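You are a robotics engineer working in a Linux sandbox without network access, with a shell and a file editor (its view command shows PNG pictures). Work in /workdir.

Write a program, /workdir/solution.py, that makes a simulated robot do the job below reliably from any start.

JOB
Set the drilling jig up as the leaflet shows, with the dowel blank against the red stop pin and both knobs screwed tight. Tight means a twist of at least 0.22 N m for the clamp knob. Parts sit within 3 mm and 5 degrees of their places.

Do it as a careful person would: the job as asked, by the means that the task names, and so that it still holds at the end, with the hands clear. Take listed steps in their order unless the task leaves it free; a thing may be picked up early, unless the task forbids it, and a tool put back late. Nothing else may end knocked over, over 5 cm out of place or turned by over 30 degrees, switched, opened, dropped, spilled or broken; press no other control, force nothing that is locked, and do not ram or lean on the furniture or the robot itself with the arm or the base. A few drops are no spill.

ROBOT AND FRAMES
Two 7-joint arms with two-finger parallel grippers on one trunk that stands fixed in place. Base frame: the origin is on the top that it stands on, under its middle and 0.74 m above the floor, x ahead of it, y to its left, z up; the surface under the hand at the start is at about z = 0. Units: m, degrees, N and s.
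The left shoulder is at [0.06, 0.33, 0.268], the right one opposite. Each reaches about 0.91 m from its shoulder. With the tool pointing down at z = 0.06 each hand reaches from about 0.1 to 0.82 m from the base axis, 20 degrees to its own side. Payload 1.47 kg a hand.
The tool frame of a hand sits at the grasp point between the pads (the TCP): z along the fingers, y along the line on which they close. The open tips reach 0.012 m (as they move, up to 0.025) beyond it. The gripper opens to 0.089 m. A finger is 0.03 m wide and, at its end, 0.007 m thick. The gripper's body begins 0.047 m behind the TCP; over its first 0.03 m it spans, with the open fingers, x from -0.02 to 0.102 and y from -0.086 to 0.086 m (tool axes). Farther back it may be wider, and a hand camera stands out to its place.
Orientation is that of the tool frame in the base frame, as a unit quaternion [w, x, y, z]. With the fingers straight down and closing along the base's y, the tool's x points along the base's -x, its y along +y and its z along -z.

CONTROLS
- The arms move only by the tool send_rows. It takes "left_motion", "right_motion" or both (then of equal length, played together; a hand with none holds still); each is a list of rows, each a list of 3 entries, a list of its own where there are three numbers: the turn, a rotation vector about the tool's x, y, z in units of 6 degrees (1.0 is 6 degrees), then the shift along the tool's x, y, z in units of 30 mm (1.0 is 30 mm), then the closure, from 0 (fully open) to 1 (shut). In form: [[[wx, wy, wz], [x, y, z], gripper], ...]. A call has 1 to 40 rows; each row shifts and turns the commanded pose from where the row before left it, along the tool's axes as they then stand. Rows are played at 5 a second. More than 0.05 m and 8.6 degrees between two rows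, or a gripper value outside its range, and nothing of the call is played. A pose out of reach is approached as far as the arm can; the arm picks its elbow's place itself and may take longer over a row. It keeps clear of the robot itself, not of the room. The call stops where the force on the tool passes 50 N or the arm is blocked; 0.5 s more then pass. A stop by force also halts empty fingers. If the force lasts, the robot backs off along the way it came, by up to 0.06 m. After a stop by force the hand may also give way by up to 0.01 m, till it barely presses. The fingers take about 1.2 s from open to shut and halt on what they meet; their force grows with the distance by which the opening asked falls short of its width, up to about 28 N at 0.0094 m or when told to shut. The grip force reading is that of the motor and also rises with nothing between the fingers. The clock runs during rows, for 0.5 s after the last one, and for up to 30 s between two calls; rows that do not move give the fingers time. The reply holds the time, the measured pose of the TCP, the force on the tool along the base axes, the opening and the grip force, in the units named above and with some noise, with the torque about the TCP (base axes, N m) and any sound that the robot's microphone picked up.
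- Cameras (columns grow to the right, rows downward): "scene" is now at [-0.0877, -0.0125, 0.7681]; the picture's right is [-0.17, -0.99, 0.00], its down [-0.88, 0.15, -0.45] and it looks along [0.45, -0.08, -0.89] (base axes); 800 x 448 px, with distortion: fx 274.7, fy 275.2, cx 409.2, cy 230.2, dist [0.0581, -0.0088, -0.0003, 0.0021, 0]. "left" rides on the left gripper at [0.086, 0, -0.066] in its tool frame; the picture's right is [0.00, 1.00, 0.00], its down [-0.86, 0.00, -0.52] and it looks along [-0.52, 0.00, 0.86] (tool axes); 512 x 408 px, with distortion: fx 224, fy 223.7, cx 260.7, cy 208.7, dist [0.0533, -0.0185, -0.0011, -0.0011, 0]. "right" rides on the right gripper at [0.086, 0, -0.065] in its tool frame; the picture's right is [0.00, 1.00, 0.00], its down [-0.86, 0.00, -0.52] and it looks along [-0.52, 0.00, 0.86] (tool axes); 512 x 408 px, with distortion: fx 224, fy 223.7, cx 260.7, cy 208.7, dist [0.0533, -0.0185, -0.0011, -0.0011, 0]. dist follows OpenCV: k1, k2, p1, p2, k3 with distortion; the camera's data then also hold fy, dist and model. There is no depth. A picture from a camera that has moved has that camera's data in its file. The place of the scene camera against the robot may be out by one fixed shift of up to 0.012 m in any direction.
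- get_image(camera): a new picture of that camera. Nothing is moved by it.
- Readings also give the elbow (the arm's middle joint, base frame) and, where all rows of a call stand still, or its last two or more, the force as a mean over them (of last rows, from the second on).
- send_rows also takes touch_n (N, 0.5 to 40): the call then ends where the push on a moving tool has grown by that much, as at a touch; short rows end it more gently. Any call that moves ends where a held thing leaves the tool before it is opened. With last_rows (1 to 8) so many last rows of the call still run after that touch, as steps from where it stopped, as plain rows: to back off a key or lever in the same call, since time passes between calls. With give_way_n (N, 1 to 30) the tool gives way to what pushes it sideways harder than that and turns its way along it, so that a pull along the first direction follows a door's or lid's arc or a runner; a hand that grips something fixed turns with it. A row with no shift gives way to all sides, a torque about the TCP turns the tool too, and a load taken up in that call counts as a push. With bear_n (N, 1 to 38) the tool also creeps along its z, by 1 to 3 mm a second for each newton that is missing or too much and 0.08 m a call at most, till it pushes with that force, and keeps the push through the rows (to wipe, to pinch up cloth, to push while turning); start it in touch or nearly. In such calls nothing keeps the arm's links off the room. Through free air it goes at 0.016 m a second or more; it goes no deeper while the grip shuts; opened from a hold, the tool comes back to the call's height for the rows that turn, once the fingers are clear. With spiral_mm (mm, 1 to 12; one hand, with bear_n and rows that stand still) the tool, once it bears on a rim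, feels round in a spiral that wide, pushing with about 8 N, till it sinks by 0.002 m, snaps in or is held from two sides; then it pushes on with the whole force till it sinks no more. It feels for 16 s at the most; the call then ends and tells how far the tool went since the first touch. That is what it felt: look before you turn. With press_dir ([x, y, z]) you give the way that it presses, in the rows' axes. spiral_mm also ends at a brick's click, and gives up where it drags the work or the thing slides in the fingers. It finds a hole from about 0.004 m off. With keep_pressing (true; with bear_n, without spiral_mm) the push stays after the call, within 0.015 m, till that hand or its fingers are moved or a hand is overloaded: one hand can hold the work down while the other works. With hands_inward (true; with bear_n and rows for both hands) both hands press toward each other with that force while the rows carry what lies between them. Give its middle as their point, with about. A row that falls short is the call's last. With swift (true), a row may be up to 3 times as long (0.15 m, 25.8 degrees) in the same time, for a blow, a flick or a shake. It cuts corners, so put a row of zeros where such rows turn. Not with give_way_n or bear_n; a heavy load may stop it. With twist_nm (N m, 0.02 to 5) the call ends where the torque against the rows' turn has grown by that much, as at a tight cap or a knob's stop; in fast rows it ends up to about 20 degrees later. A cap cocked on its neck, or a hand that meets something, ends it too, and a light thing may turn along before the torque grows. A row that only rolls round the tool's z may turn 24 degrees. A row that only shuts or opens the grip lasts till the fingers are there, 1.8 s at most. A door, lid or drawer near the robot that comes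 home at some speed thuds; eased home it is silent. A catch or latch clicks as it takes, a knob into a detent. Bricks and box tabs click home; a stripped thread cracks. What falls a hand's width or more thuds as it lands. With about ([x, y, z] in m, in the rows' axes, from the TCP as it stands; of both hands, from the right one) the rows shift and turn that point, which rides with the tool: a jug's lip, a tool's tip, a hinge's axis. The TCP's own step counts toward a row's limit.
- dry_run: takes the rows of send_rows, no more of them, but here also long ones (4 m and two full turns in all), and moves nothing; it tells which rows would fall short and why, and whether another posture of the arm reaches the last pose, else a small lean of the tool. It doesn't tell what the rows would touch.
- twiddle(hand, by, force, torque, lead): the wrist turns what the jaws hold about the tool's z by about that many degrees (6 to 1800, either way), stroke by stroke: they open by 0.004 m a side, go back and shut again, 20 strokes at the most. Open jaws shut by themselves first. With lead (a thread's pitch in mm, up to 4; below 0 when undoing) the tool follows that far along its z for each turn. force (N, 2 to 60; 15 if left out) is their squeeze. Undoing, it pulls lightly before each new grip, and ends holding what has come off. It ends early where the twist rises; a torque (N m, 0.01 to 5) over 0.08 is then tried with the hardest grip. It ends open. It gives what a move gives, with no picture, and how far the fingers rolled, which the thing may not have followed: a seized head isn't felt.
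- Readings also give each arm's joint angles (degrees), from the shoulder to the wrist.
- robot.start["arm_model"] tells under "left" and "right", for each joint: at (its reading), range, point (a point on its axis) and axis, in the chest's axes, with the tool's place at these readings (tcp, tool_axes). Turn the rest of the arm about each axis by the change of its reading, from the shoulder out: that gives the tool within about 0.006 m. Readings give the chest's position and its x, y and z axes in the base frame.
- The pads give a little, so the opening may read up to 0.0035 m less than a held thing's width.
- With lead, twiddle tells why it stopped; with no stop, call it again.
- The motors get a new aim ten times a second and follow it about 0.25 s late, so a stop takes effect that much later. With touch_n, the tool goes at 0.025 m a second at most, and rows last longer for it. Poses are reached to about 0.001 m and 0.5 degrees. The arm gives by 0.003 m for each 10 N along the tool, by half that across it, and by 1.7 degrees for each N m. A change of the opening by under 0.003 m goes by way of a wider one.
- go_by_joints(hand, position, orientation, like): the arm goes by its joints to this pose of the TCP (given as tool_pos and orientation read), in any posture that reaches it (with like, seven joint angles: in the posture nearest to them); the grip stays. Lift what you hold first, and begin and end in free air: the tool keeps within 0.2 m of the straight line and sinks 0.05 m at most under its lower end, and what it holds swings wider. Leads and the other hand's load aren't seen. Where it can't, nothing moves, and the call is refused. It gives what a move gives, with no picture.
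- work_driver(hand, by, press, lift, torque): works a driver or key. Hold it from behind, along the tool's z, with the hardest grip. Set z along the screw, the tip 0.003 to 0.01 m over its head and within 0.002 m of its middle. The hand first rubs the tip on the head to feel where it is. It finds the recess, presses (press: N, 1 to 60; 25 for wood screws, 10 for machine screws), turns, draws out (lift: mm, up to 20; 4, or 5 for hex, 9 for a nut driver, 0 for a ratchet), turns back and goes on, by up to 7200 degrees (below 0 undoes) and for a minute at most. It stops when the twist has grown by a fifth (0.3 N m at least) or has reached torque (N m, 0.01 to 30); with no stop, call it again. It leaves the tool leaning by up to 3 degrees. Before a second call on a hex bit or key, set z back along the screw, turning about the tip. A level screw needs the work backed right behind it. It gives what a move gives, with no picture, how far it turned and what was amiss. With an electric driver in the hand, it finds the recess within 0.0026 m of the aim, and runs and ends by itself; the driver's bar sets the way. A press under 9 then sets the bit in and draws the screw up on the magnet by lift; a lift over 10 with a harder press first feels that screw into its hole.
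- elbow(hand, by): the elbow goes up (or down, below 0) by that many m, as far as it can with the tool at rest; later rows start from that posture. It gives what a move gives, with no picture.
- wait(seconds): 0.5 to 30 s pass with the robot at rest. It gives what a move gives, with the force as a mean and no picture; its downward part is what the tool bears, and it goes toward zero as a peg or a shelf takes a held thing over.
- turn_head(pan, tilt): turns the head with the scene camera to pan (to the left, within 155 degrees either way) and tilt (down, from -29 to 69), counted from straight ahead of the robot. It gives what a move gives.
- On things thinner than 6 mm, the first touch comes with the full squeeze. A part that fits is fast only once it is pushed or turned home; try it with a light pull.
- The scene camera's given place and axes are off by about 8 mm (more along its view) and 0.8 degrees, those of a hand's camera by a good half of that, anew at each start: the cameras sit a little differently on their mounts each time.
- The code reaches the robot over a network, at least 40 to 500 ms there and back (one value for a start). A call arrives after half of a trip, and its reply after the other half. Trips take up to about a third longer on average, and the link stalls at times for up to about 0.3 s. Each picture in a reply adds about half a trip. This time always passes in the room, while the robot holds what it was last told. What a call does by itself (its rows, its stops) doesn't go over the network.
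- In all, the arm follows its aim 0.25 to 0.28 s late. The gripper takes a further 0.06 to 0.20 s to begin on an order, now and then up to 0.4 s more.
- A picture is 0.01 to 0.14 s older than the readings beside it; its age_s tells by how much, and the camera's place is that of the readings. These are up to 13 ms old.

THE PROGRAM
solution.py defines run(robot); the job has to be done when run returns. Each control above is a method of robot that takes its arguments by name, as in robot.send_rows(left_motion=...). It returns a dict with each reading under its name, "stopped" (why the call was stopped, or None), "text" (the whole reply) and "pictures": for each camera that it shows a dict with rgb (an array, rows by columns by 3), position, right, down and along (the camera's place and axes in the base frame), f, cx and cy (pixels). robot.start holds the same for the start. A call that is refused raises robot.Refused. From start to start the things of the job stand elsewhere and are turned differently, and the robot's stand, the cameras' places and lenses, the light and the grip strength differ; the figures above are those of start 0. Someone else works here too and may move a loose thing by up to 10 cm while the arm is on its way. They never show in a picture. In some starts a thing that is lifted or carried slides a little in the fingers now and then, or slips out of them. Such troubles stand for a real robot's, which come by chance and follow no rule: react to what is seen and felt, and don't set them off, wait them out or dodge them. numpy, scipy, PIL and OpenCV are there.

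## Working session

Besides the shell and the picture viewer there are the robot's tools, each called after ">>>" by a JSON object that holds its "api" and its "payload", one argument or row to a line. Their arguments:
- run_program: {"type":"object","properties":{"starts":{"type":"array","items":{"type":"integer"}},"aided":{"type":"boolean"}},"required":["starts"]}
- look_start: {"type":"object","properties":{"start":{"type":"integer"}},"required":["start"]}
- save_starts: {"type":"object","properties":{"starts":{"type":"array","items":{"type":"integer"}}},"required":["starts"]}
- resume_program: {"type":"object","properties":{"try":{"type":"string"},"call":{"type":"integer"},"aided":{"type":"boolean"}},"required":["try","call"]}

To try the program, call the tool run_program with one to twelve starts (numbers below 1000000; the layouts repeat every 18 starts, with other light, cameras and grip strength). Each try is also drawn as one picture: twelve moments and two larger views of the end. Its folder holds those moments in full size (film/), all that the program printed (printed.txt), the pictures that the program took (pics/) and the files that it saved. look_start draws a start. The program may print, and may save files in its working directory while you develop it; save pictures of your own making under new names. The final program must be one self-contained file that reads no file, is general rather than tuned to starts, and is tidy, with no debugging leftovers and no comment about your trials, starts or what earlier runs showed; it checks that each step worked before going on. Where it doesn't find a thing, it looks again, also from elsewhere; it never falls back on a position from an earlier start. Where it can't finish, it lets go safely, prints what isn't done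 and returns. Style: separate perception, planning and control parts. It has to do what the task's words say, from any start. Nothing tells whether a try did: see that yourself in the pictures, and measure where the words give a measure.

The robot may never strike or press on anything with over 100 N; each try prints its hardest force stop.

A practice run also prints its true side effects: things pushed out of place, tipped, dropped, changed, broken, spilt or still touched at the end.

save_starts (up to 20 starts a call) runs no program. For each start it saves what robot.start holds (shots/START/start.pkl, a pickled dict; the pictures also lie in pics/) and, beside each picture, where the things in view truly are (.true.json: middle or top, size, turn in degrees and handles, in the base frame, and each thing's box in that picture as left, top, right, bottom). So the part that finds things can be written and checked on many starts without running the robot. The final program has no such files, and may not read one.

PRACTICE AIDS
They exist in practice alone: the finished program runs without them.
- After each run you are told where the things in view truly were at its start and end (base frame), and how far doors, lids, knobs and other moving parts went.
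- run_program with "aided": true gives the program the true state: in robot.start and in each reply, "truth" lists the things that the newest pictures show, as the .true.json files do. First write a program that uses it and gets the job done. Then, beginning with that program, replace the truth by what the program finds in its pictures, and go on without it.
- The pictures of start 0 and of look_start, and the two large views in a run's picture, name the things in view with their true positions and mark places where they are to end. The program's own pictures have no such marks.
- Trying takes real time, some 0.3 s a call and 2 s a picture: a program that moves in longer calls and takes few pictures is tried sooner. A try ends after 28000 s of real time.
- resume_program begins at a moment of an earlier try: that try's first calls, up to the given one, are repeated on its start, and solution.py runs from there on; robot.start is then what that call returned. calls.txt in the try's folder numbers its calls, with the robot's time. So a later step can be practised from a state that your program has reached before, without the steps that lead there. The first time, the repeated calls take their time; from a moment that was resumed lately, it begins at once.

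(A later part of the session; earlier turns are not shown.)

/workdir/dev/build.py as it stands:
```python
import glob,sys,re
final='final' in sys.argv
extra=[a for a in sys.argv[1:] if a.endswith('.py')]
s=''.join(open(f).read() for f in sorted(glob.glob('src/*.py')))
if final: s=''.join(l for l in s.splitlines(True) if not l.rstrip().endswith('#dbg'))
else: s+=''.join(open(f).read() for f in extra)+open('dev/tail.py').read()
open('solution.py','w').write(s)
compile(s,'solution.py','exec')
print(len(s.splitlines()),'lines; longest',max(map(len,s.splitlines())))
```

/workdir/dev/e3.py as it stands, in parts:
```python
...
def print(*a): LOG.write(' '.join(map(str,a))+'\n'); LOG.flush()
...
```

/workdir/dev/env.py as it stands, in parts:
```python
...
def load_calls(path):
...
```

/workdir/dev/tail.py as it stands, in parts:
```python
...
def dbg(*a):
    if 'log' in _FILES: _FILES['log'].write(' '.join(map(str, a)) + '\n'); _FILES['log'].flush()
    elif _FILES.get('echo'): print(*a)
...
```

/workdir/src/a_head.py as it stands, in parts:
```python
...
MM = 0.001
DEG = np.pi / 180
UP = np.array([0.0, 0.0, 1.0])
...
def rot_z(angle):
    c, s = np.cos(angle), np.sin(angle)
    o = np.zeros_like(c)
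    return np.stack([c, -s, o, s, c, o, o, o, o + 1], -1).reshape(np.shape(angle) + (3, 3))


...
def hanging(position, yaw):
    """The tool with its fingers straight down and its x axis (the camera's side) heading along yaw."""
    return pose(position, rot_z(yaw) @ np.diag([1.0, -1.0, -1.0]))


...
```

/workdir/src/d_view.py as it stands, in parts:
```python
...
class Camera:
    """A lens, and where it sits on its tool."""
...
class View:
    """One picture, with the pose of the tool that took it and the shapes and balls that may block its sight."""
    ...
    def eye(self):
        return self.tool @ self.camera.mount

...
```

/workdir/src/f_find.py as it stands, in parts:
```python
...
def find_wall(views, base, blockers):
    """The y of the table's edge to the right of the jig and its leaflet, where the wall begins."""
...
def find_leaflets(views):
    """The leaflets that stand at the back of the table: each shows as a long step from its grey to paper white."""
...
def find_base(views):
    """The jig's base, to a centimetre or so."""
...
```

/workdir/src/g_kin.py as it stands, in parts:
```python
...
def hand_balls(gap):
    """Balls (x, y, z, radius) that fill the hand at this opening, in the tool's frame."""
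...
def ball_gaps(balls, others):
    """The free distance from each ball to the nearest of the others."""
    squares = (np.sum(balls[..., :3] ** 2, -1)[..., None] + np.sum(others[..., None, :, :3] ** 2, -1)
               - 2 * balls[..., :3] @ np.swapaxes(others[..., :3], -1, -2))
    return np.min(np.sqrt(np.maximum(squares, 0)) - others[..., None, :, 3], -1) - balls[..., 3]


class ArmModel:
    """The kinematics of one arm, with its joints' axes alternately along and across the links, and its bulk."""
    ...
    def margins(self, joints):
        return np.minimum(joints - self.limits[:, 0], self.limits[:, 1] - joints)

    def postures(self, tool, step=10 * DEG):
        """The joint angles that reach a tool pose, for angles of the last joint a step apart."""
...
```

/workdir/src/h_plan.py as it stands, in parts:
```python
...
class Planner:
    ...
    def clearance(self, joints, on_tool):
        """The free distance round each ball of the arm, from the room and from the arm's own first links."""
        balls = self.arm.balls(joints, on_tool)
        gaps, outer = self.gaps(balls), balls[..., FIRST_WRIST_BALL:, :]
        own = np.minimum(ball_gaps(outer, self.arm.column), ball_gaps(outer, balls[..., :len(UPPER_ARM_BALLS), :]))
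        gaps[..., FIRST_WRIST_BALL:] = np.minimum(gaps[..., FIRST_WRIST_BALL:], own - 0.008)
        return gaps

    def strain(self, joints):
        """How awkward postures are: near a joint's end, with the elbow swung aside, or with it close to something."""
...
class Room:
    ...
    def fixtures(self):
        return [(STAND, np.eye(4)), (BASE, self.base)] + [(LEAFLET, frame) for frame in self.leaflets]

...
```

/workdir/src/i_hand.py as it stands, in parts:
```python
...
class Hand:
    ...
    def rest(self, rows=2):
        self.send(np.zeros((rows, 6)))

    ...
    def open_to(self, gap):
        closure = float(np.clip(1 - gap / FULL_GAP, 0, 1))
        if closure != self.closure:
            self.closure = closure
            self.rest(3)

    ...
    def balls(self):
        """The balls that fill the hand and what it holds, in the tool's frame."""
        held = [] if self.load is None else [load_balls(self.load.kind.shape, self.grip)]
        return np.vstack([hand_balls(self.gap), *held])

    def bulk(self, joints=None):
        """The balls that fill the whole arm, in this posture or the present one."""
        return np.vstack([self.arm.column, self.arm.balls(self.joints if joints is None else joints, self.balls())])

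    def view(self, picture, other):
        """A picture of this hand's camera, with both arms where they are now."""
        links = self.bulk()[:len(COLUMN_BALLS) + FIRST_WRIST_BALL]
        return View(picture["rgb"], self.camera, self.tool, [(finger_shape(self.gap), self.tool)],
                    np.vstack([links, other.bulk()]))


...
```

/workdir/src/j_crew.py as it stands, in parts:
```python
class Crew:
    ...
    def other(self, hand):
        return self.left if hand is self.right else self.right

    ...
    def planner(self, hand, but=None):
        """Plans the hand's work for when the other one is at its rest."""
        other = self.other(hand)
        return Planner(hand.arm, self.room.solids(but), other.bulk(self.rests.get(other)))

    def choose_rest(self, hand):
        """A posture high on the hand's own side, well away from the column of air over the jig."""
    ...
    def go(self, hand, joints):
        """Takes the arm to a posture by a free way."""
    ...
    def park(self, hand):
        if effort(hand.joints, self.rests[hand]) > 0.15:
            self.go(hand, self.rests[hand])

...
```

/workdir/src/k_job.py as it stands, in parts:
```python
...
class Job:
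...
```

>>> {"api": "run_program", "payload": {
  "starts": [7,12],
  "aided": true
}}

```text
start 7: the program ran to its end; ended at 127 s after 58 calls; force stops 0; side effects: none; picture: runs/007_start7/film.png
truly, at the start (base frame, m): grooved backer middle [0.43, 0.168, 0.015], turned 72.0 degrees; tail cradle middle [0.308, -0.311, 0.015], turned -64.0 degrees; stop pin middle [0.441, -0.401, 0.033], turned -77.0 degrees; dowel blank middle [0.45, -0.153, 0.028], turned -88.0 degrees; guide bridge middle [0.239, 0.151, 0.011], turned -157.0 degrees; drill bushing middle [0.566, -0.428, 0.016], turned -91.0 degrees; thick washer middle [0.207, -0.31, 0.004], turned 98.0 degrees; drill bushing middle [0.154, -0.43, 0.016], turned -122.0 degrees; thick washer middle [0.184, -0.242, 0.004], turned -53.0 degrees; clamp knob middle [0.214, -0.422, 0.009], turned -16.0 degrees; clamp knob middle [0.318, -0.4, 0.009], turned -152.0 degrees; pin stand middle [0.441, -0.401, 0.008], turned -77.0 degrees; single dowel rest middle [0.45, -0.153, 0.009], turned -88.0 degrees; drilling jig leaflet middle [0.617, -0.132, 0.133], turned -90.0 degrees
truly, at the end (base frame, m): grooved backer middle [0.444, 0.144, 0.015], turned 74.0 degrees; tail cradle middle [0.308, -0.311, 0.015], turned -64.0 degrees; stop pin middle [0.441, -0.401, 0.033], turned -77.0 degrees; dowel blank middle [0.45, -0.153, 0.028], turned -88.0 degrees; guide bridge middle [0.239, 0.151, 0.011], turned -157.0 degrees; drill bushing middle [0.566, -0.428, 0.016], turned -91.0 degrees; thick washer middle [0.207, -0.31, 0.004], turned 98.0 degrees; drill bushing middle [0.154, -0.43, 0.016], turned -122.0 degrees; thick washer middle [0.184, -0.242, 0.004], turned -53.0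 degrees; clamp knob middle [0.214, -0.422, 0.009], turned -16.0 degrees; clamp knob middle [0.318, -0.4, 0.009], turned -152.0 degrees; single dowel rest middle [0.45, -0.153, 0.009], turned -88.0 degrees; drilling jig leaflet middle [0.617, -0.132, 0.133], turned -90.0 degrees; pin stand middle [0.441, -0.401, 0.008], turned -77.0 degrees; thumb nut middle [0.3, 0.271, 0.009], turned -90.0 degrees; thumb nut middle [0.44, 0.271, 0.009], turned -90.0 degrees
n
    Job(robot).run()
    ~~~~~~~~~~~~~~^^
  File "solution.py", line 1481, in run
    self.place(hand, part, pinch)
    ~~~~~~~~~~^^^^^^^^^^^^^^^^^^^
  File "solution.py", line 1420, in place
    crew.go(hand, joints)
    ~~~~~~~^^^^^^^^^^^^^^
  File "solution.py", line 1289, in go
    hand.swing(route)
    ~~~~~~~~~~^^^^^^^
  File "solution.py", line 1215, in swing
    raise Trouble(f"the {self.side} arm was stopped on its way ({stopped})")
<run_path>.Trouble: the left arm was stopped on its way (stopped (left hand): the held thing left the tool; the commanded pose is now the measured one)

start 12: the program ran to its end; ended at 191 s after 84 calls; force stops 0; side effects: bore cradle is still touched; picture: runs/007_start12/film.png
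truly, at the start (base frame, m): grooved backer middle [0.346, 0.218, 0.015], turned -4.0 degrees; tail cradle middle [0.141, -0.23, 0.015], turned -151.0 degrees; stop pin middle [0.406, -0.231, 0.033], turned -71.0 degrees; dowel blank middle [0.421, -0.049, 0.028], turned -88.0 degrees; guide bridge middle [0.186, 0.214, 0.011], turned -4.0 degrees; drill bushing middle [0.334, -0.333, 0.016], turned 55.0 degrees; thick washer middle [0.196, -0.103, 0.004], turned 92.0 degrees; drill bushing middle [0.224, -0.354, 0.016], turned -166.0 degrees; thick washer middle [0.148, 0.028, 0.004], turned 59.0 degrees; clamp knob middle [0.304, -0.235, 0.009], turned 167.0 degrees; clamp knob middle [0.369, -0.399, 0.009], turned 91.0 degrees; pin stand middle [0.406, -0.231, 0.008], turned -71.0 degrees; drilling jig leaflet middle [0.567, -0.032, 0.133], turned -90.0 degrees; single dowel rest middle [0.421, -0.049, 0.009], turned -88.0 degrees; thumb nut middle [0.39, 0.371, 0.009], turned -90.0 degrees; small gear middle [0.32, 0.395, 0.02], turned -70.0 degrees
truly, at the end (base frame, m): grooved backer middle [0.285, 0.017, 0.025], turned -90.0 degrees; tail cradle middle [0.144, -0.228, 0.014], turned -152.0 degrees; stop pin middle [0.406, -0.231, 0.033], turned -71.0 degrees; dowel blank middle [0.421, -0.049, 0.028], turned -88.0 degrees; guide bridge middle [0.186, 0.214, 0.011], turned -4.0 degrees; thick washer middle [0.196, -0.103, 0.004], turned 92.0 degrees; thick washer middle [0.148, 0.028, 0.004], turned 59.0 degrees; pin stand middle [0.406, -0.231, 0.008], turned -71.0 degrees; single dowel rest middle [0.421, -0.049, 0.009], turned -88.0 degrees; small gear middle [0.32, 0.395, 0.02], turned -70.0 degrees; crank gear middle [0.226, 0.453, 0.032],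 turned 170.0 degrees; small gear middle [0.32, 0.468, 0.02], turned -90.0 degrees; thumb nut middle [0.25, 0.371, 0.009], turned -90.0 degrees; small gear middle [0.39, 0.442, 0.02], turned -50.0 degrees; thumb nut middle [0.39, 0.371, 0.009], turned -90.0 degrees
Traceback (most recent call last):
  File "solution.py", line 1535, in run
    try: _run(_Recorder(robot))
         ~~~~^^^^^^^^^^^^^^^^^^
  File "solution.py", line 1485, in run
    Job(robot).run()
    ~~~~~~~~~~~~~~^^
  File "solution.py", line 1480, in run
    hand, pinch = self.pick(part)
                  ~~~~~~~~~^^^^^^
  File "solution.py", line 1413, in pick
    raise Trouble("wrong width")
<run_path>.Trouble: wrong width
```

```bash
cd /workdir && grep -v -e sighting runs/007_start7/log.txt | tail -n 42 | cut -c1-260; echo ------; grep -n "==" runs/007_start12/log.txt; sed -n '/== backer/,$p' runs/007_start12/log.txt | cut -c1-260 | head -70
```

```text
 found drill bushing [153.8 -429.4 -0.0 | 0.0 0.0 0.0] 0.63 [566.3 -427.5 0.0 | 0.0 0.0 0.0] 0.50 [561.8 72.2 -0.0 | 0.0 0.0 -0.0] 0.34
 found washer [207.3 -310.2 -0.0 | 0.0 0.0 -0.0] 0.89 [184.5 -241.9 -0.0 | 0.0 0.0 -0.0] 0.89 [462.0 -273.7 -0.0 | -0.0 0.0 0.0] 0.46
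 found clamp knob [213.8 -421.6 0.0 | 44.6 0.0 -0.0] 0.68 [318.3 -399.5 0.0 | 29.4 0.0 -0.0] 0.67 [42.6 30.2 -0.0 | 45.0 0.0 -0.0] 0.43
== backer
   option right (0, 0, 8) 90 2.1 1.6
   option right (30, 0, 11) 0 2.1 None
   option right (30, 0, 11) 180 1.9 None
   option left (0, 0, 8) 90 0.9 1.2
   option left (30, 0, 11) 0 0.8 None
   option left (30, 0, 11) 180 0.9 None
 go left [430.0 167.4 99.7 | -17.7 0.0 -180.0] [ 24.  -0.   0. 141.   0.  39.   6.] route 1
  #51 go_by L cpu49 t110 [430.5 168.0 99.5 | -17.2 0.2 -179.9] gap88.8 F[0.2 0.8 -0.4] M[0.0 0.04 -0.01] J[36 0 -12 141 0 40 6] OFF[ 12.   0. -12.  -0.  -0.   0.   0.]    
  #52 send_ L t112 [430.5 167.3 99.8 | -17.8 0.1 180.0] gap88.8 F[0.3 -0.1 0.0] M[-0.04 -0.03 0.01] J[36 0 -12 141 0 40 6] n2    
  #53 get_i L    
 seen [429.8 167.7 0.0 | 71.9 -0.0 0.0] [0.2 0.3 -0.0 | -0.4 0.0 0.0] 0.67
  #54 send_ L t114 [430.0 167.7 100.1 | -18.3 0.0 180.0] gap88.8 F[0.7 -0.2 0.2] M[0.0 -0.01 -0.07] J[36 0 -12 141 0 40 6] n4    
  #55 send_ L t119 [429.8 168.4 21.7 | -18.3 0.0 180.0] gap88.8 F[-0.1 -1.3 -0.2] M[0.02 -0.01 -0.03] J[34 12 -10 143 5 26 2] n21 {'touch_n': 5}   
  #56 send_ L t121 [429.7 168.2 21.9 | -18.3 0.0 180.0] gap84.2 F[-0.7 0.9 -0.1] M[0.02 -0.01 -0.01] J[35 12 -10 143 5 26 2] n4    
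  #57 send_ L t125 [431.1 168.5 99.9 | -18.3 0.0 180.0] gap84.2 F[0.3 0.2 -0.4] M[0.01 0.02 0.0] J[35 0 -11 141 0 40 5] n14    
 go left [334.6 -83.8 99.9 | -0.3 -0.0 180.0] [ 56.  15.  -0. 121.   0.  44.  56.] route 2
  #58 go_by L t127 [339.8 -77.0 167.5 | -1.1 -0.5 -179.7] gap8.9 F[-0.3 -0.3 -0.7] M[0.02 -0.04 0.01] J[51 8 5 117 -2 54 56]  STOP stopped (left hand): the held thing left the tool; the commanded pose is now the measured one  
Traceback (most recent call last):
  File "solution.py", line 1535, in run
    try: _run(_Recorder(robot))
         ~~~~^^^^^^^^^^^^^^^^^^
  File "solution.py", line 1485, in run
    Job(robot).run()
    ~~~~~~~~~~~~~~^^
  File "solution.py", line 1481, in run
    self.place(hand, part, pinch)
    ~~~~~~~~~~^^^^^^^^^^^^^^^^^^^
  File "solution.py", line 1420, in place
    crew.go(hand, joints)
    ~~~~~~~^^^^^^^^^^^^^^
  File "solution.py", line 1289, in go
    hand.swing(route)
    ~~~~~~~~~~^^^^^^^
  File "solution.py", line 1215, in swing
    raise Trouble(f"the {self.side} arm was stopped on its way ({stopped})")
<run_path>.Trouble: the left arm was stopped on its way (stopped (left hand): the held thing left the tool; the commanded pose is now the measured one)

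real s 162 cpu 57
------
99:== backer
136:== tail cradle
== backer
   option right (0, 0, 8) 90 1.8 1.5
   option right (30, 0, 11) 0 1.9 None
   option right (30, 0, 11) 180 1.9 None
   option left (0, 0, 8) 90 0.8 1.2
   option left (30, 0, 11) 0 0.8 None
   option left (30, 0, 11) 180 1.0 None
 go left [346.2 218.5 99.7 | -94.6 0.0 180.0] [ 21. -19.  -0. 160.  -0.  39. -73.] route 1
  #52 go_by L cpu49 t116 [346.1 218.3 99.5 | -94.6 0.1 179.9] gap88.8 F[0.0 -1.3 0.1] M[0.0 -0.01 0.03] J[22 -19 0 160 0 40 -73]    
  #53 send_ L t118 [346.1 218.4 99.5 | -94.6 0.1 179.9] gap88.8 F[0.0 0.5 -0.4] M[0.0 0.01 0.01] J[22 -19 0 160 0 40 -73] n2    
  #54 get_i L    
 seen [346.0 218.7 -0.0 | 175.5 -0.0 0.0] [0.2 -0.2 -0.0 | 0.0 0.0 0.0] 0.78
  #55 send_ L t120 [346.1 218.4 99.5 | -94.6 0.1 179.9] gap88.8 F[-0.4 0.0 0.1] M[-0.01 -0.01 -0.03] J[22 -19 0 160 0 40 -73] n4    
  #56 send_ L t125 [346.2 218.0 22.1 | -94.6 0.1 179.9] gap88.8 F[-0.6 -0.1 -0.6] M[-0.02 0.03 0.0] J[22 -2 0 162 0 21 -73] n21 {'touch_n': 5}   
  #57 send_ L t128 [346.2 218.0 22.4 | -94.6 0.1 179.9] gap83.8 F[0.7 1.5 0.1] M[0.0 -0.01 -0.02] J[22 -2 0 162 0 21 -73] n4    
  #58 send_ L t132 [347.3 219.0 99.1 | -94.6 0.1 179.9] gap83.8 F[0.2 -0.6 0.6] M[0.01 -0.01 0.0] J[22 -19 0 160 0 39 -73] n14    
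 go left [284.2 16.2 100.4 | 179.9 0.1 179.9] [  52.   -4.    2.  145.    0.   39. -126.] route 2
  #59 go_by L t134 [283.9 15.3 170.2 | 179.9 0.2 179.9] gap83.8 F[0.5 -0.3 -0.3] M[0.0 -0.01 0.01] J[52 -12 3 140 0 52 -126]    
  #60 go_by L t135 [284.1 16.0 100.3 | 180.0 0.2 179.9] gap83.8 F[0.5 0.3 0.4] M[0.0 0.01 0.04] J[51 -4 3 145 0 39 -125]    
  #61 send_ L t137 [284.1 16.2 100.4 | 180.0 0.2 179.8] gap83.8 F[-0.2 -0.1 -0.8] M[0.0 0.0 0.0] J[51 -4 3 145 0 39 -125] n2    
  #62 get_i L    
   in hand [0.0 0.3 -0.1 | -0.0 -0.0 0.2] 0.69 [0.0 0.3 -0.1 | -0.0 -0.0 0.2] 0.69 [-0.1 4.4 3.8 | 0.0 -0.0 8.1] 0.41
  #63 send_ L t140 [284.4 16.5 47.8 | 180.0 0.2 179.8] gap83.8 F[-0.8 -0.7 -0.6] M[-0.02 0.02 0.0] J[51 4 4 146 -1 29 -125] n8    
  #64 send_ L t141 [285.0 17.0 43.5 | 180.0 0.2 179.8] gap83.8 F[0.1 -0.7 0.6] M[0.01 0.01 0.0] J[51 5 4 146 -1 28 -125] n4 {'touch_n': 3}   
   at [-0.9  0.5 21. ] entry 17.75 seat 12.0
  #65 send_ L t143 [284.9 16.9 40.1 | 180.0 0.2 179.8] gap83.8 F[0.6 0.5 0.0] M[-0.03 0.01 0.02] J[51 6 4 146 -1 28 -125] n8 {'touch_n': 3} STOP stopped in row 4 (left hand): the force on the tool changed by as much as was asked; the commanded pose now lies on
   at [-0.8  0.4 17.6] entry 17.75 seat 12.0
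  #66 send_ L t156 [284.3 16.9 32.6 | 179.9 0.0 -180.0] gap83.8 F[1.1 -1.6 0.7] M[0.0 -0.03 -0.02] J[49 7 5 147 -1 26 -125] n5 {'bear_n': 6, 'spiral_mm': 3} STOP stopped in row 5 (left hand): it sank and bears again, or is held from two sides; the commanded po
   at [-0.7 -0.3 10.1] entry 17.75 seat 12.0
  #67 send_ L t158 [284.3 16.9 32.6 | 179.9 0.0 -180.0] gap83.8 F[0.5 -0.5 0.5] M[0.01 -0.02 0.01] J[49 7 5 147 -1 26 -125] n4 {'touch_n': 4} STOP stopped in row 3 (left hand): the force on the tool changed by as much as was asked; the commanded pose now lies 
   at [-0.7 -0.3 10.1] entry 17.75 seat 12.0
  #68 send_ L t159 [284.3 16.9 32.6 | 179.9 0.0 -180.0] gap83.8 F[0.1 -0.4 0.1] M[0.02 -0.01 -0.01] J[49 7 5 147 -1 26 -125] n3    
   at [-0.7 -0.3 10.1] entry 17.75 seat 12.0
  #69 send_ L t161 [284.1 16.9 32.6 | 179.9 0.5 -179.9] gap88.8 F[-0.7 0.1 -0.1] M[0.03 0.0 0.02] J[49 7 5 147 -2 26 -124] n3    
  #70 send_ L t164 [283.5 15.7 82.6 | 179.9 0.5 -179.9] gap88.8 F[0.2 0.1 -0.1] M[-0.01 0.04 0.0] J[49 -1 6 146 0 35 -125] n10    
  #71 get_i L    
 placed [-46.9 -0.2 10.0 | 180.0 -0.2 -0.1] (-46.3, 0, 12.0) 0.78
== tail cradle
   option right (0, 0, 11) 0 8.9 3.5
   option right (0, 0, 8.5) 90 7.4 2.6
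   option left (0, 0, 11) 0 None None
   option left (0, 0, 8.5) 90 None None
 go left [295.0 415.7 440.0 | 20.0 -0.0 180.0] [-20. -38.   0. 115.   0. 104.  -0.] route 1
  #72 go_by L t167 [418.5 219.8 268.3 | -79.9 0.9 -179.5] gap88.8 F[0.1 0.0 0.2] M[-0.01 -0.03 -0.02] J[16 -20 1 130 -1 70 -62]    
  #73 go_by L t169 [294.8 416.2 440.1 | 20.0 0.2 179.7] gap88.8 F[-0.8 -0.1 0.4] M[0.01 0.0 -0.01] J[-19 -38 -1 114 0 104 0]    
  #74 send_ L t171 [295.2 415.9 439.9 | 19.9 0.3 179.8] gap88.8 F[-0.6 -0.7 0.1] M[-0.01 0.01 -0.01] J[-19 -38 -1 114 0 104 0] n2    
  #75 send_ R t173 [227.5 -359.3 439.9 | -10.0 0.0 180.0] gap41.4 F[0.0 -0.4 0.3] M[0.0 -0.01 0.01] J[-10 -52 0 120 0 111 0] n3    
 go right [140.8 -229.4 110.8 | -61.1 0.0 180.0] [  24.  -29.   18.  164. -168.  -45.  -88.] route 2
  #76 go_by R t175 [360.1 -388.5 488.2 | 29.4 -3.4 134.6] gap41.4 F[-0.3 0.1 0.4] M[0.01 -0.02 0.0] J[2 -48 10 127 -34 82 -18]    
  #77 go_by R t177 [488.9 -247.5 506.9 | 75.8 44.0 101.3] gap41.4 F[-0.3 0.2 -0.3] M[0.04 -0.01 0.0] J[10 -41 13 139 -79 40 -41]    
  #78 go_by R t179 [380.4 -60.7 285.5 | -119.9 57.2 -151.5] gap41.4 F[0.1 0.2 0.6] M[-0.02 -0.04 -0.02] J[18 -35 15 152 -124 -2 -64]    
  #79 go_by R t180 [140.5 -229.8 110.9 | -60.9 0.0 180.0] gap41.4 F[0.1 0.2 -0.2] M[0.0 -0.02 -0.02] J[23 -30 18 164 -167 -45 -89]    
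  #80 send_ R t182 [140.8 -229.5 110.8 | -61.1 -0.2 180.0] gap41.4 F[0.2 0.5 0.7] M[-0.02 -0.02 0.0] J[23 -30 19 164 -167 -45 -89] n2    
  #81 get_i R    
 seen [140.5 -229.9 -0.0 | 28.9 0.0 -0.0] [-0.6 -0.2 -0.0 | -0.0 0.0 -0.0] 0.67
  #82 send_ R t184 [140.6 -230.4 110.8 | -61.1 -0.2 180.0] gap41.4 F[0.2 0.3 0.5] M[-0.01 0.0 0.0] J[23 -30 19 164 -167 -45 -89] n4    
  #83 send_ R t188 [140.6 -229.9 50.5 | -61.1 -0.1 179.9] gap41.4 F[0.3 0.7 -0.9] M[0.03 -0.03 0.01] J[21 -16 23 167 -167 -28 -87] n21 {'touch_n': 5}   
  #84 send_ R t190 [140.9 -229.8 51.1 | -61.1 -0.2 180.0] gap0.1 F[-0.1 0.8 3.1] M[-0.05 0.0 -0.01] J[21 -17 23 167 -167 -29 -87] n4    
Traceback (most recent call last):
  File "solution.py", line 1535, in run
    try: _run(_Recorder(robot))
         ~~~~^^^^^^^^^^^^^^^^^^
  File "solution.py", line 1485, in run
    Job(robot).run()
    ~~~~~~~~~~~~~~^^
  File "solution.py", line 1480, in run
    hand, pinch = self.pick(part)
                  ~~~~~~~~~^^^^^^
  File "solution.py", line 1413, in pick
    raise Trouble("wrong width")
```

```bash
cd /workdir && cat > tmp/t4.py <<'EOF'
exec(open('dev/env.py').read())
C=load_calls('runs/007_start12')
for i in (66,65,83,84): print(i,[l for l in C[i][2]['text'].split('\n') if l.split(':')[0] not in C[i][2] or l.startswith('stop')],C[i][2]['stopped'],[k for k in C[i][2] if not k.startswith(('left','right'))])
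print(C[83][2]['text'])
EOF
python3 tmp/t4.py; ls runs/007_start12/film
```

```text
66 ['stopped in row 5 (left hand): it sank and bears again, or is held from two sides; the commanded pose is now the measured one'] stopped in row 5 (left hand): it sank and bears again, or is held from two sides; the commanded pose is now the measured one ['stopped', 'text', 'time_s', 'the left tool went since the first touch', 'chest position', 'chest axes', 'head pan, tilt', 'stopped in row 5 (left hand)', 'truth', 'pictures']
65 ["stopped in row 4 (left hand): the force on the tool changed by as much as was asked; the commanded pose now lies on the row's line, as far along as the tool got"] stopped in row 4 (left hand): the force on the tool changed by as much as was asked; the commanded pose now lies on the row's line, as far along as the tool got ['stopped', 'text', 'time_s', 'chest position', 'chest axes', 'head pan, tilt', 'stopped in row 4 (left hand)', 'truth', 'pictures']
83 [] None ['stopped', 'text', 'time_s', 'chest position', 'chest axes', 'head pan, tilt', 'truth', 'pictures']
84 [] None ['stopped', 'text', 'time_s', 'chest position', 'chest axes', 'head pan, tilt', 'truth', 'pictures']
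time_s: 188.2
left_tool_pos: [0.2953, 0.4158, 0.4399]
left_orientation: [0.002, 0.985, 0.173, -0.001]
left_wrist_force: [0.0, 0.0, 0.1]
left_ft_torque: [0.0, 0.0, -0.03]
left_finger_gap: 0.0888
left_grasp_force: 0.1
left_joint angles: [-18.8, -38.1, -0.8, 114.4, -0.3, 103.8, 0.4]
left_elbow: [-0.0691, 0.2885, 0.5324]
right_tool_pos: [0.1406, -0.2299, 0.0505]
right_orientation: [0.001, 0.861, -0.508, 0.0]
right_wrist_force: [0.3, 0.7, -0.9]
right_ft_torque: [0.03, -0.03, 0.01]
right_finger_gap: 0.0414
right_grasp_force: 0.1
right_joint angles: [21.3, -16.4, 22.6, 167.4, -167.0, -28.4, -87.3]
right_elbow: [0.0181, -0.3213, 0.5622]
right hand out of reach, approached as far as the arm can: row 17 (row 17: the arm would meet the robot's body; short by 0.004 m and 0.0 degrees)
right joints allow a turn about the tool's z of: [20.0, 0.0]
chest position: [0.0001, 0.0002, 0.2681]
chest axes: [[1.0, 0.0, 0.0], [0.0, 1.0, 0.0], [0.0, 0.0, 1.0]]
head pan, tilt: [-11.9, 64.0]
00_0s.png
01_12s.png
02_24s.png
03_37s.png
04_48s.png
05_62s.png
06_74s.png
07_116s.png
08_134s.png
09_157s.png
10_177s.png
11_191s.png
```

View /workdir/runs/007_start12/film.png

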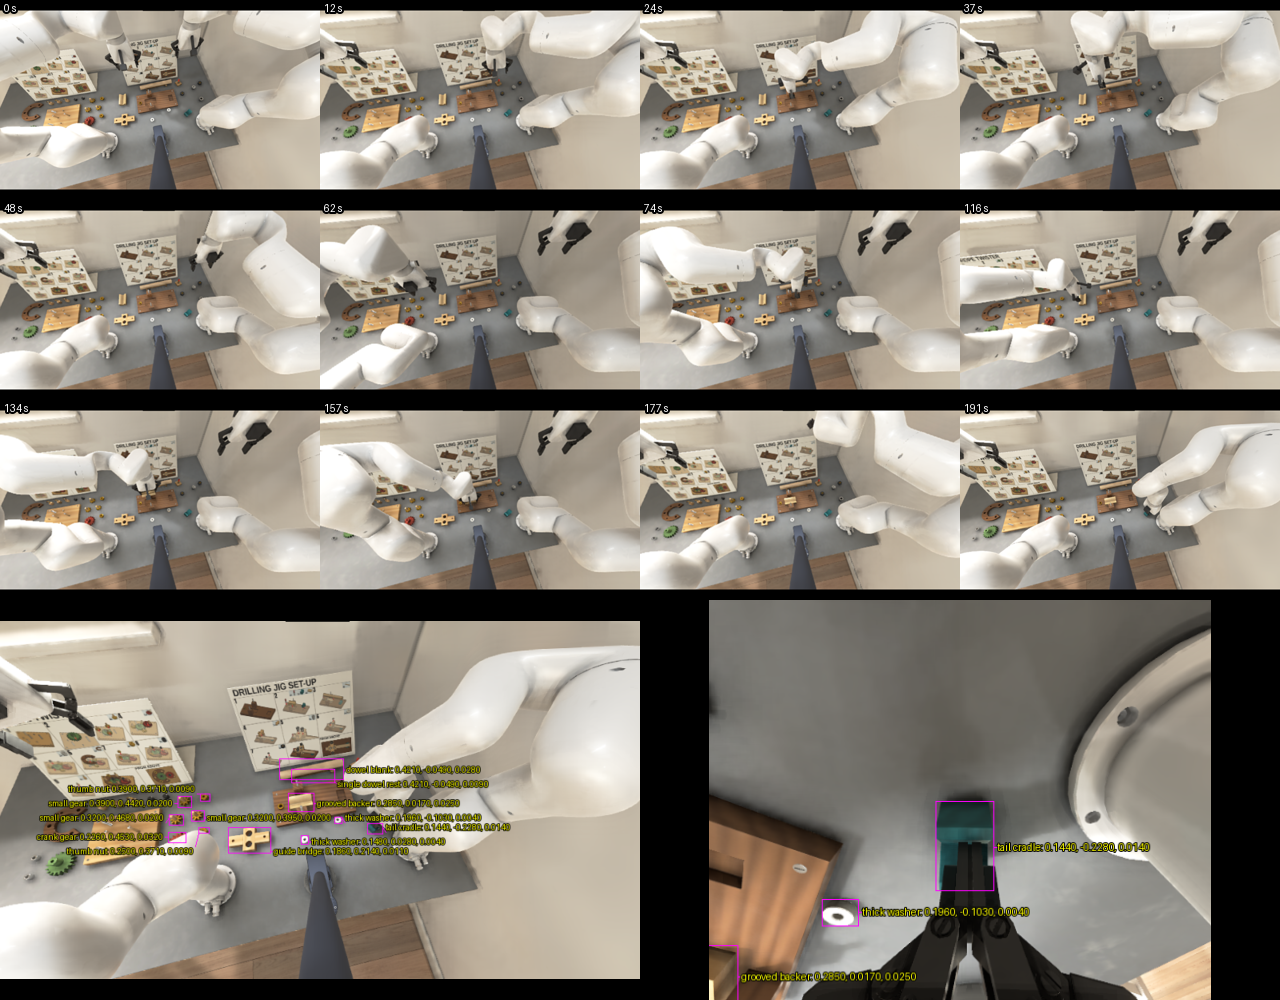

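```bash
cd /workdir && cat > tmp/t4.py <<'EOF'
exec(open('dev/env.py').read())
C=load_calls('runs/007_start12');s=C[0][2]
A=ArmModel(s['arm_model']['right'],np.array(s['chest position']))
J=np.array(C[83][2]['right_joint angles'])*DEG
B=A.balls(J,hand_balls(0.041))
g=ball_gaps(B,A.column);g2=ball_gaps(B,B[:6])
for i in np.argsort(g[6:])[:8]+6: print(i,B[i]/MM,round(g[i]/MM))
print()
for i in np.argsort(g2[10:])[:5]+10: print(i,B[i]/MM,round(g2[i]/MM))
print(np.linalg.norm(B[14:,:2]-(0.06,-0.33),axis=1)/MM-B[14:,3]/MM)
EOF
python3 tmp/t4.py
```

```text
32 [  90.291 -257.417  105.85    13.   ] 14
36 [ 126.916 -237.088  180.84    38.   ] 24
35 [ 119.08  -241.467  145.834   30.   ] 24
37 [ 104.098 -249.612  222.822   14.   ] 25
34 [ 112.111 -245.356  118.828   21.   ] 26
33 [ 103.198 -250.318   90.86    11.   ] 26
63 [ 140.86  -229.313  230.851   41.   ] 36
28 [ 121.327 -249.529   41.883    7.   ] 36

64 [ 140.809 -229.278  270.851   43.   ] 14
37 [ 104.098 -249.612  222.822   14.   ] 16
65 [ 140.764 -229.247  305.851   45.   ] 18
63 [ 140.86  -229.313  230.851   41.   ] 22
36 [ 126.916 -237.088  180.84    38.   ] 37
[115.802 129.445 154.493 157.361 108.752 105.2   101.564  98.788 101.623 101.625 101.626  97.66   97.661  97.661  94.176  94.175  94.175  91.104  65.651  79.638  78.399
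  76.436  76.501  77.689 151.54  148.985 146.411 144.476 150.204 150.202 150.201 147.492 147.49  147.487 145.153 145.15  145.147 140.01  171.087 158.945 139.177 122.574
 106.073 154.743 108.149 135.267 135.274 106.029 108.001  88.136  86.132  84.128]
```

```bash
cd /workdir && cat > dev/x3.py <<'EOF'

def run(robot):
    job = Job(robot); crew, room = job.crew, job.room; pictures = crew.readings["pictures"]
    first = {hand: hand.view(pictures[hand.side], crew.other(hand)) for hand in job.hands}
    scene = View(pictures["scene"]["rgb"], Camera(pictures["scene"], np.eye(4)), np.eye(4), balls=np.vstack([hand.bulk() for hand in job.hands]))
    room.base, room.leaflets = find_base([*first.values(), scene]), find_leaflets([*first.values(), scene])
    room.wall = find_wall([first[crew.right]], room.base, room.fixtures())
    for hand in job.hands: crew.choose_rest(hand)
    out = []
    for hand, centre, bearings, r0 in ((crew.right, (0.06, -0.33), (40,), 0.2), (crew.left, (0.06, -0.33), (50,), 0.24), (crew.left, (0, 0), (0,), 0.22)):
        crew.park(crew.other(hand))
        for b in bearings:
            d = rot_z(b * DEG)[:, 0]
            for yaw in (0, 45, 90, 135, 180, -90):
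              for flip in ((0, 1) if hand is crew.right else (0,)):
                tool = hanging(np.r_[centre, 0.16] + r0 * d, (b + yaw) * DEG)
                pl = crew.planner(hand)
                J = hand.arm.postures(tool, 5 * DEG)
                J = J[((np.abs(J[:, 4]) > 90 * DEG) == flip) & (hand.arm.margins(J).min(1) > 6 * DEG)]
                if len(J): J = J[pl.clearance(J, hand_balls(0.089)).min(1) > 0]
                if not len(J): dbg('none', hand.side, yaw, flip); continue
                try: crew.go(hand, J[pl.strain(J).argmin()])
                except Trouble as e: dbg(e); continue
                for gap in (0.089, 0.04):
                    hand.open_to(gap); hand.rest(4)
                    for z in (0.025, 0.1):
                        R = hand.aim[:3, :3].T
                        rows = [[[0, 0, 0], list(R @ ((z - 0.16) * UP) / 0.03), hand.closure]] + [[[0, 0, 0], list(R @ (-0.004 * d) / 0.03), hand.closure]] * 39
                        r = robot.dry_run(**{hand.side + '_motion': rows})
                        dbg('DRY', hand.side, centre, b, yaw, flip, gap, z, r['text'][:330].replace('\n', ' / '))
                        out.append((hand.side, hand.aim, hand.joints, crew.other(hand).joints, hand.gap, z, d, dict(r)))
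    import pickle; pickle.dump(out, open('dry.pkl', 'wb'))
EOF
python3 dev/build.py dev/x3.py
```

```text
1569 lines; longest 268
```

>>> {"api": "run_program", "payload": {
  "starts": [7],
  "aided": true
}}

```text
start 7: the program ran to its end; ended at 372 s after 273 calls; force stops 0; side effects: none; picture: runs/008_start7/film.png
truly, at the start (base frame, m): grooved backer middle [0.43, 0.168, 0.015], turned 72.0 degrees; tail cradle middle [0.308, -0.311, 0.015], turned -64.0 degrees; stop pin middle [0.441, -0.401, 0.033], turned -77.0 degrees; dowel blank middle [0.45, -0.153, 0.028], turned -88.0 degrees; guide bridge middle [0.239, 0.151, 0.011], turned -157.0 degrees; drill bushing middle [0.566, -0.428, 0.016], turned -91.0 degrees; thick washer middle [0.207, -0.31, 0.004], turned 98.0 degrees; drill bushing middle [0.154, -0.43, 0.016], turned -122.0 degrees; thick washer middle [0.184, -0.242, 0.004], turned -53.0 degrees; clamp knob middle [0.214, -0.422, 0.009], turned -16.0 degrees; clamp knob middle [0.318, -0.4, 0.009], turned -152.0 degrees; pin stand middle [0.441, -0.401, 0.008], turned -77.0 degrees; single dowel rest middle [0.45, -0.153, 0.009], turned -88.0 degrees; drilling jig leaflet middle [0.617, -0.132, 0.133], turned -90.0 degrees
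truly, at the end (base frame, m): grooved backer middle [0.43, 0.168, 0.015], turned 72.0 degrees; tail cradle middle [0.308, -0.311, 0.015], turned -64.0 degrees; stop pin middle [0.441, -0.401, 0.033], turned -77.0 degrees; dowel blank middle [0.45, -0.153, 0.028], turned -88.0 degrees; guide bridge middle [0.239, 0.151, 0.011], turned -157.0 degrees; drill bushing middle [0.566, -0.428, 0.016], turned -91.0 degrees; thick washer middle [0.207, -0.31, 0.004], turned 98.0 degrees; drill bushing middle [0.154, -0.43, 0.016], turned -122.0 degrees; thick washer middle [0.184, -0.242, 0.004], turned -53.0 degrees; clamp knob middle [0.214, -0.422, 0.009], turned -16.0 degrees; clamp knob middle [0.318, -0.4, 0.009], turned -152.0 degrees; single dowel rest middle [0.45, -0.153, 0.009], turned -88.0 degrees; thumb nut middle [0.3, 0.271, 0.009], turned -90.0 degrees; small gear middle [0.37, 0.295, 0.02], turned -70.0 degrees; thumb nut middle [0.44, 0.271, 0.009], turned -90.0 degrees; crank gear middle [0.276, 0.353, 0.032], turned 170.0 degrees
```

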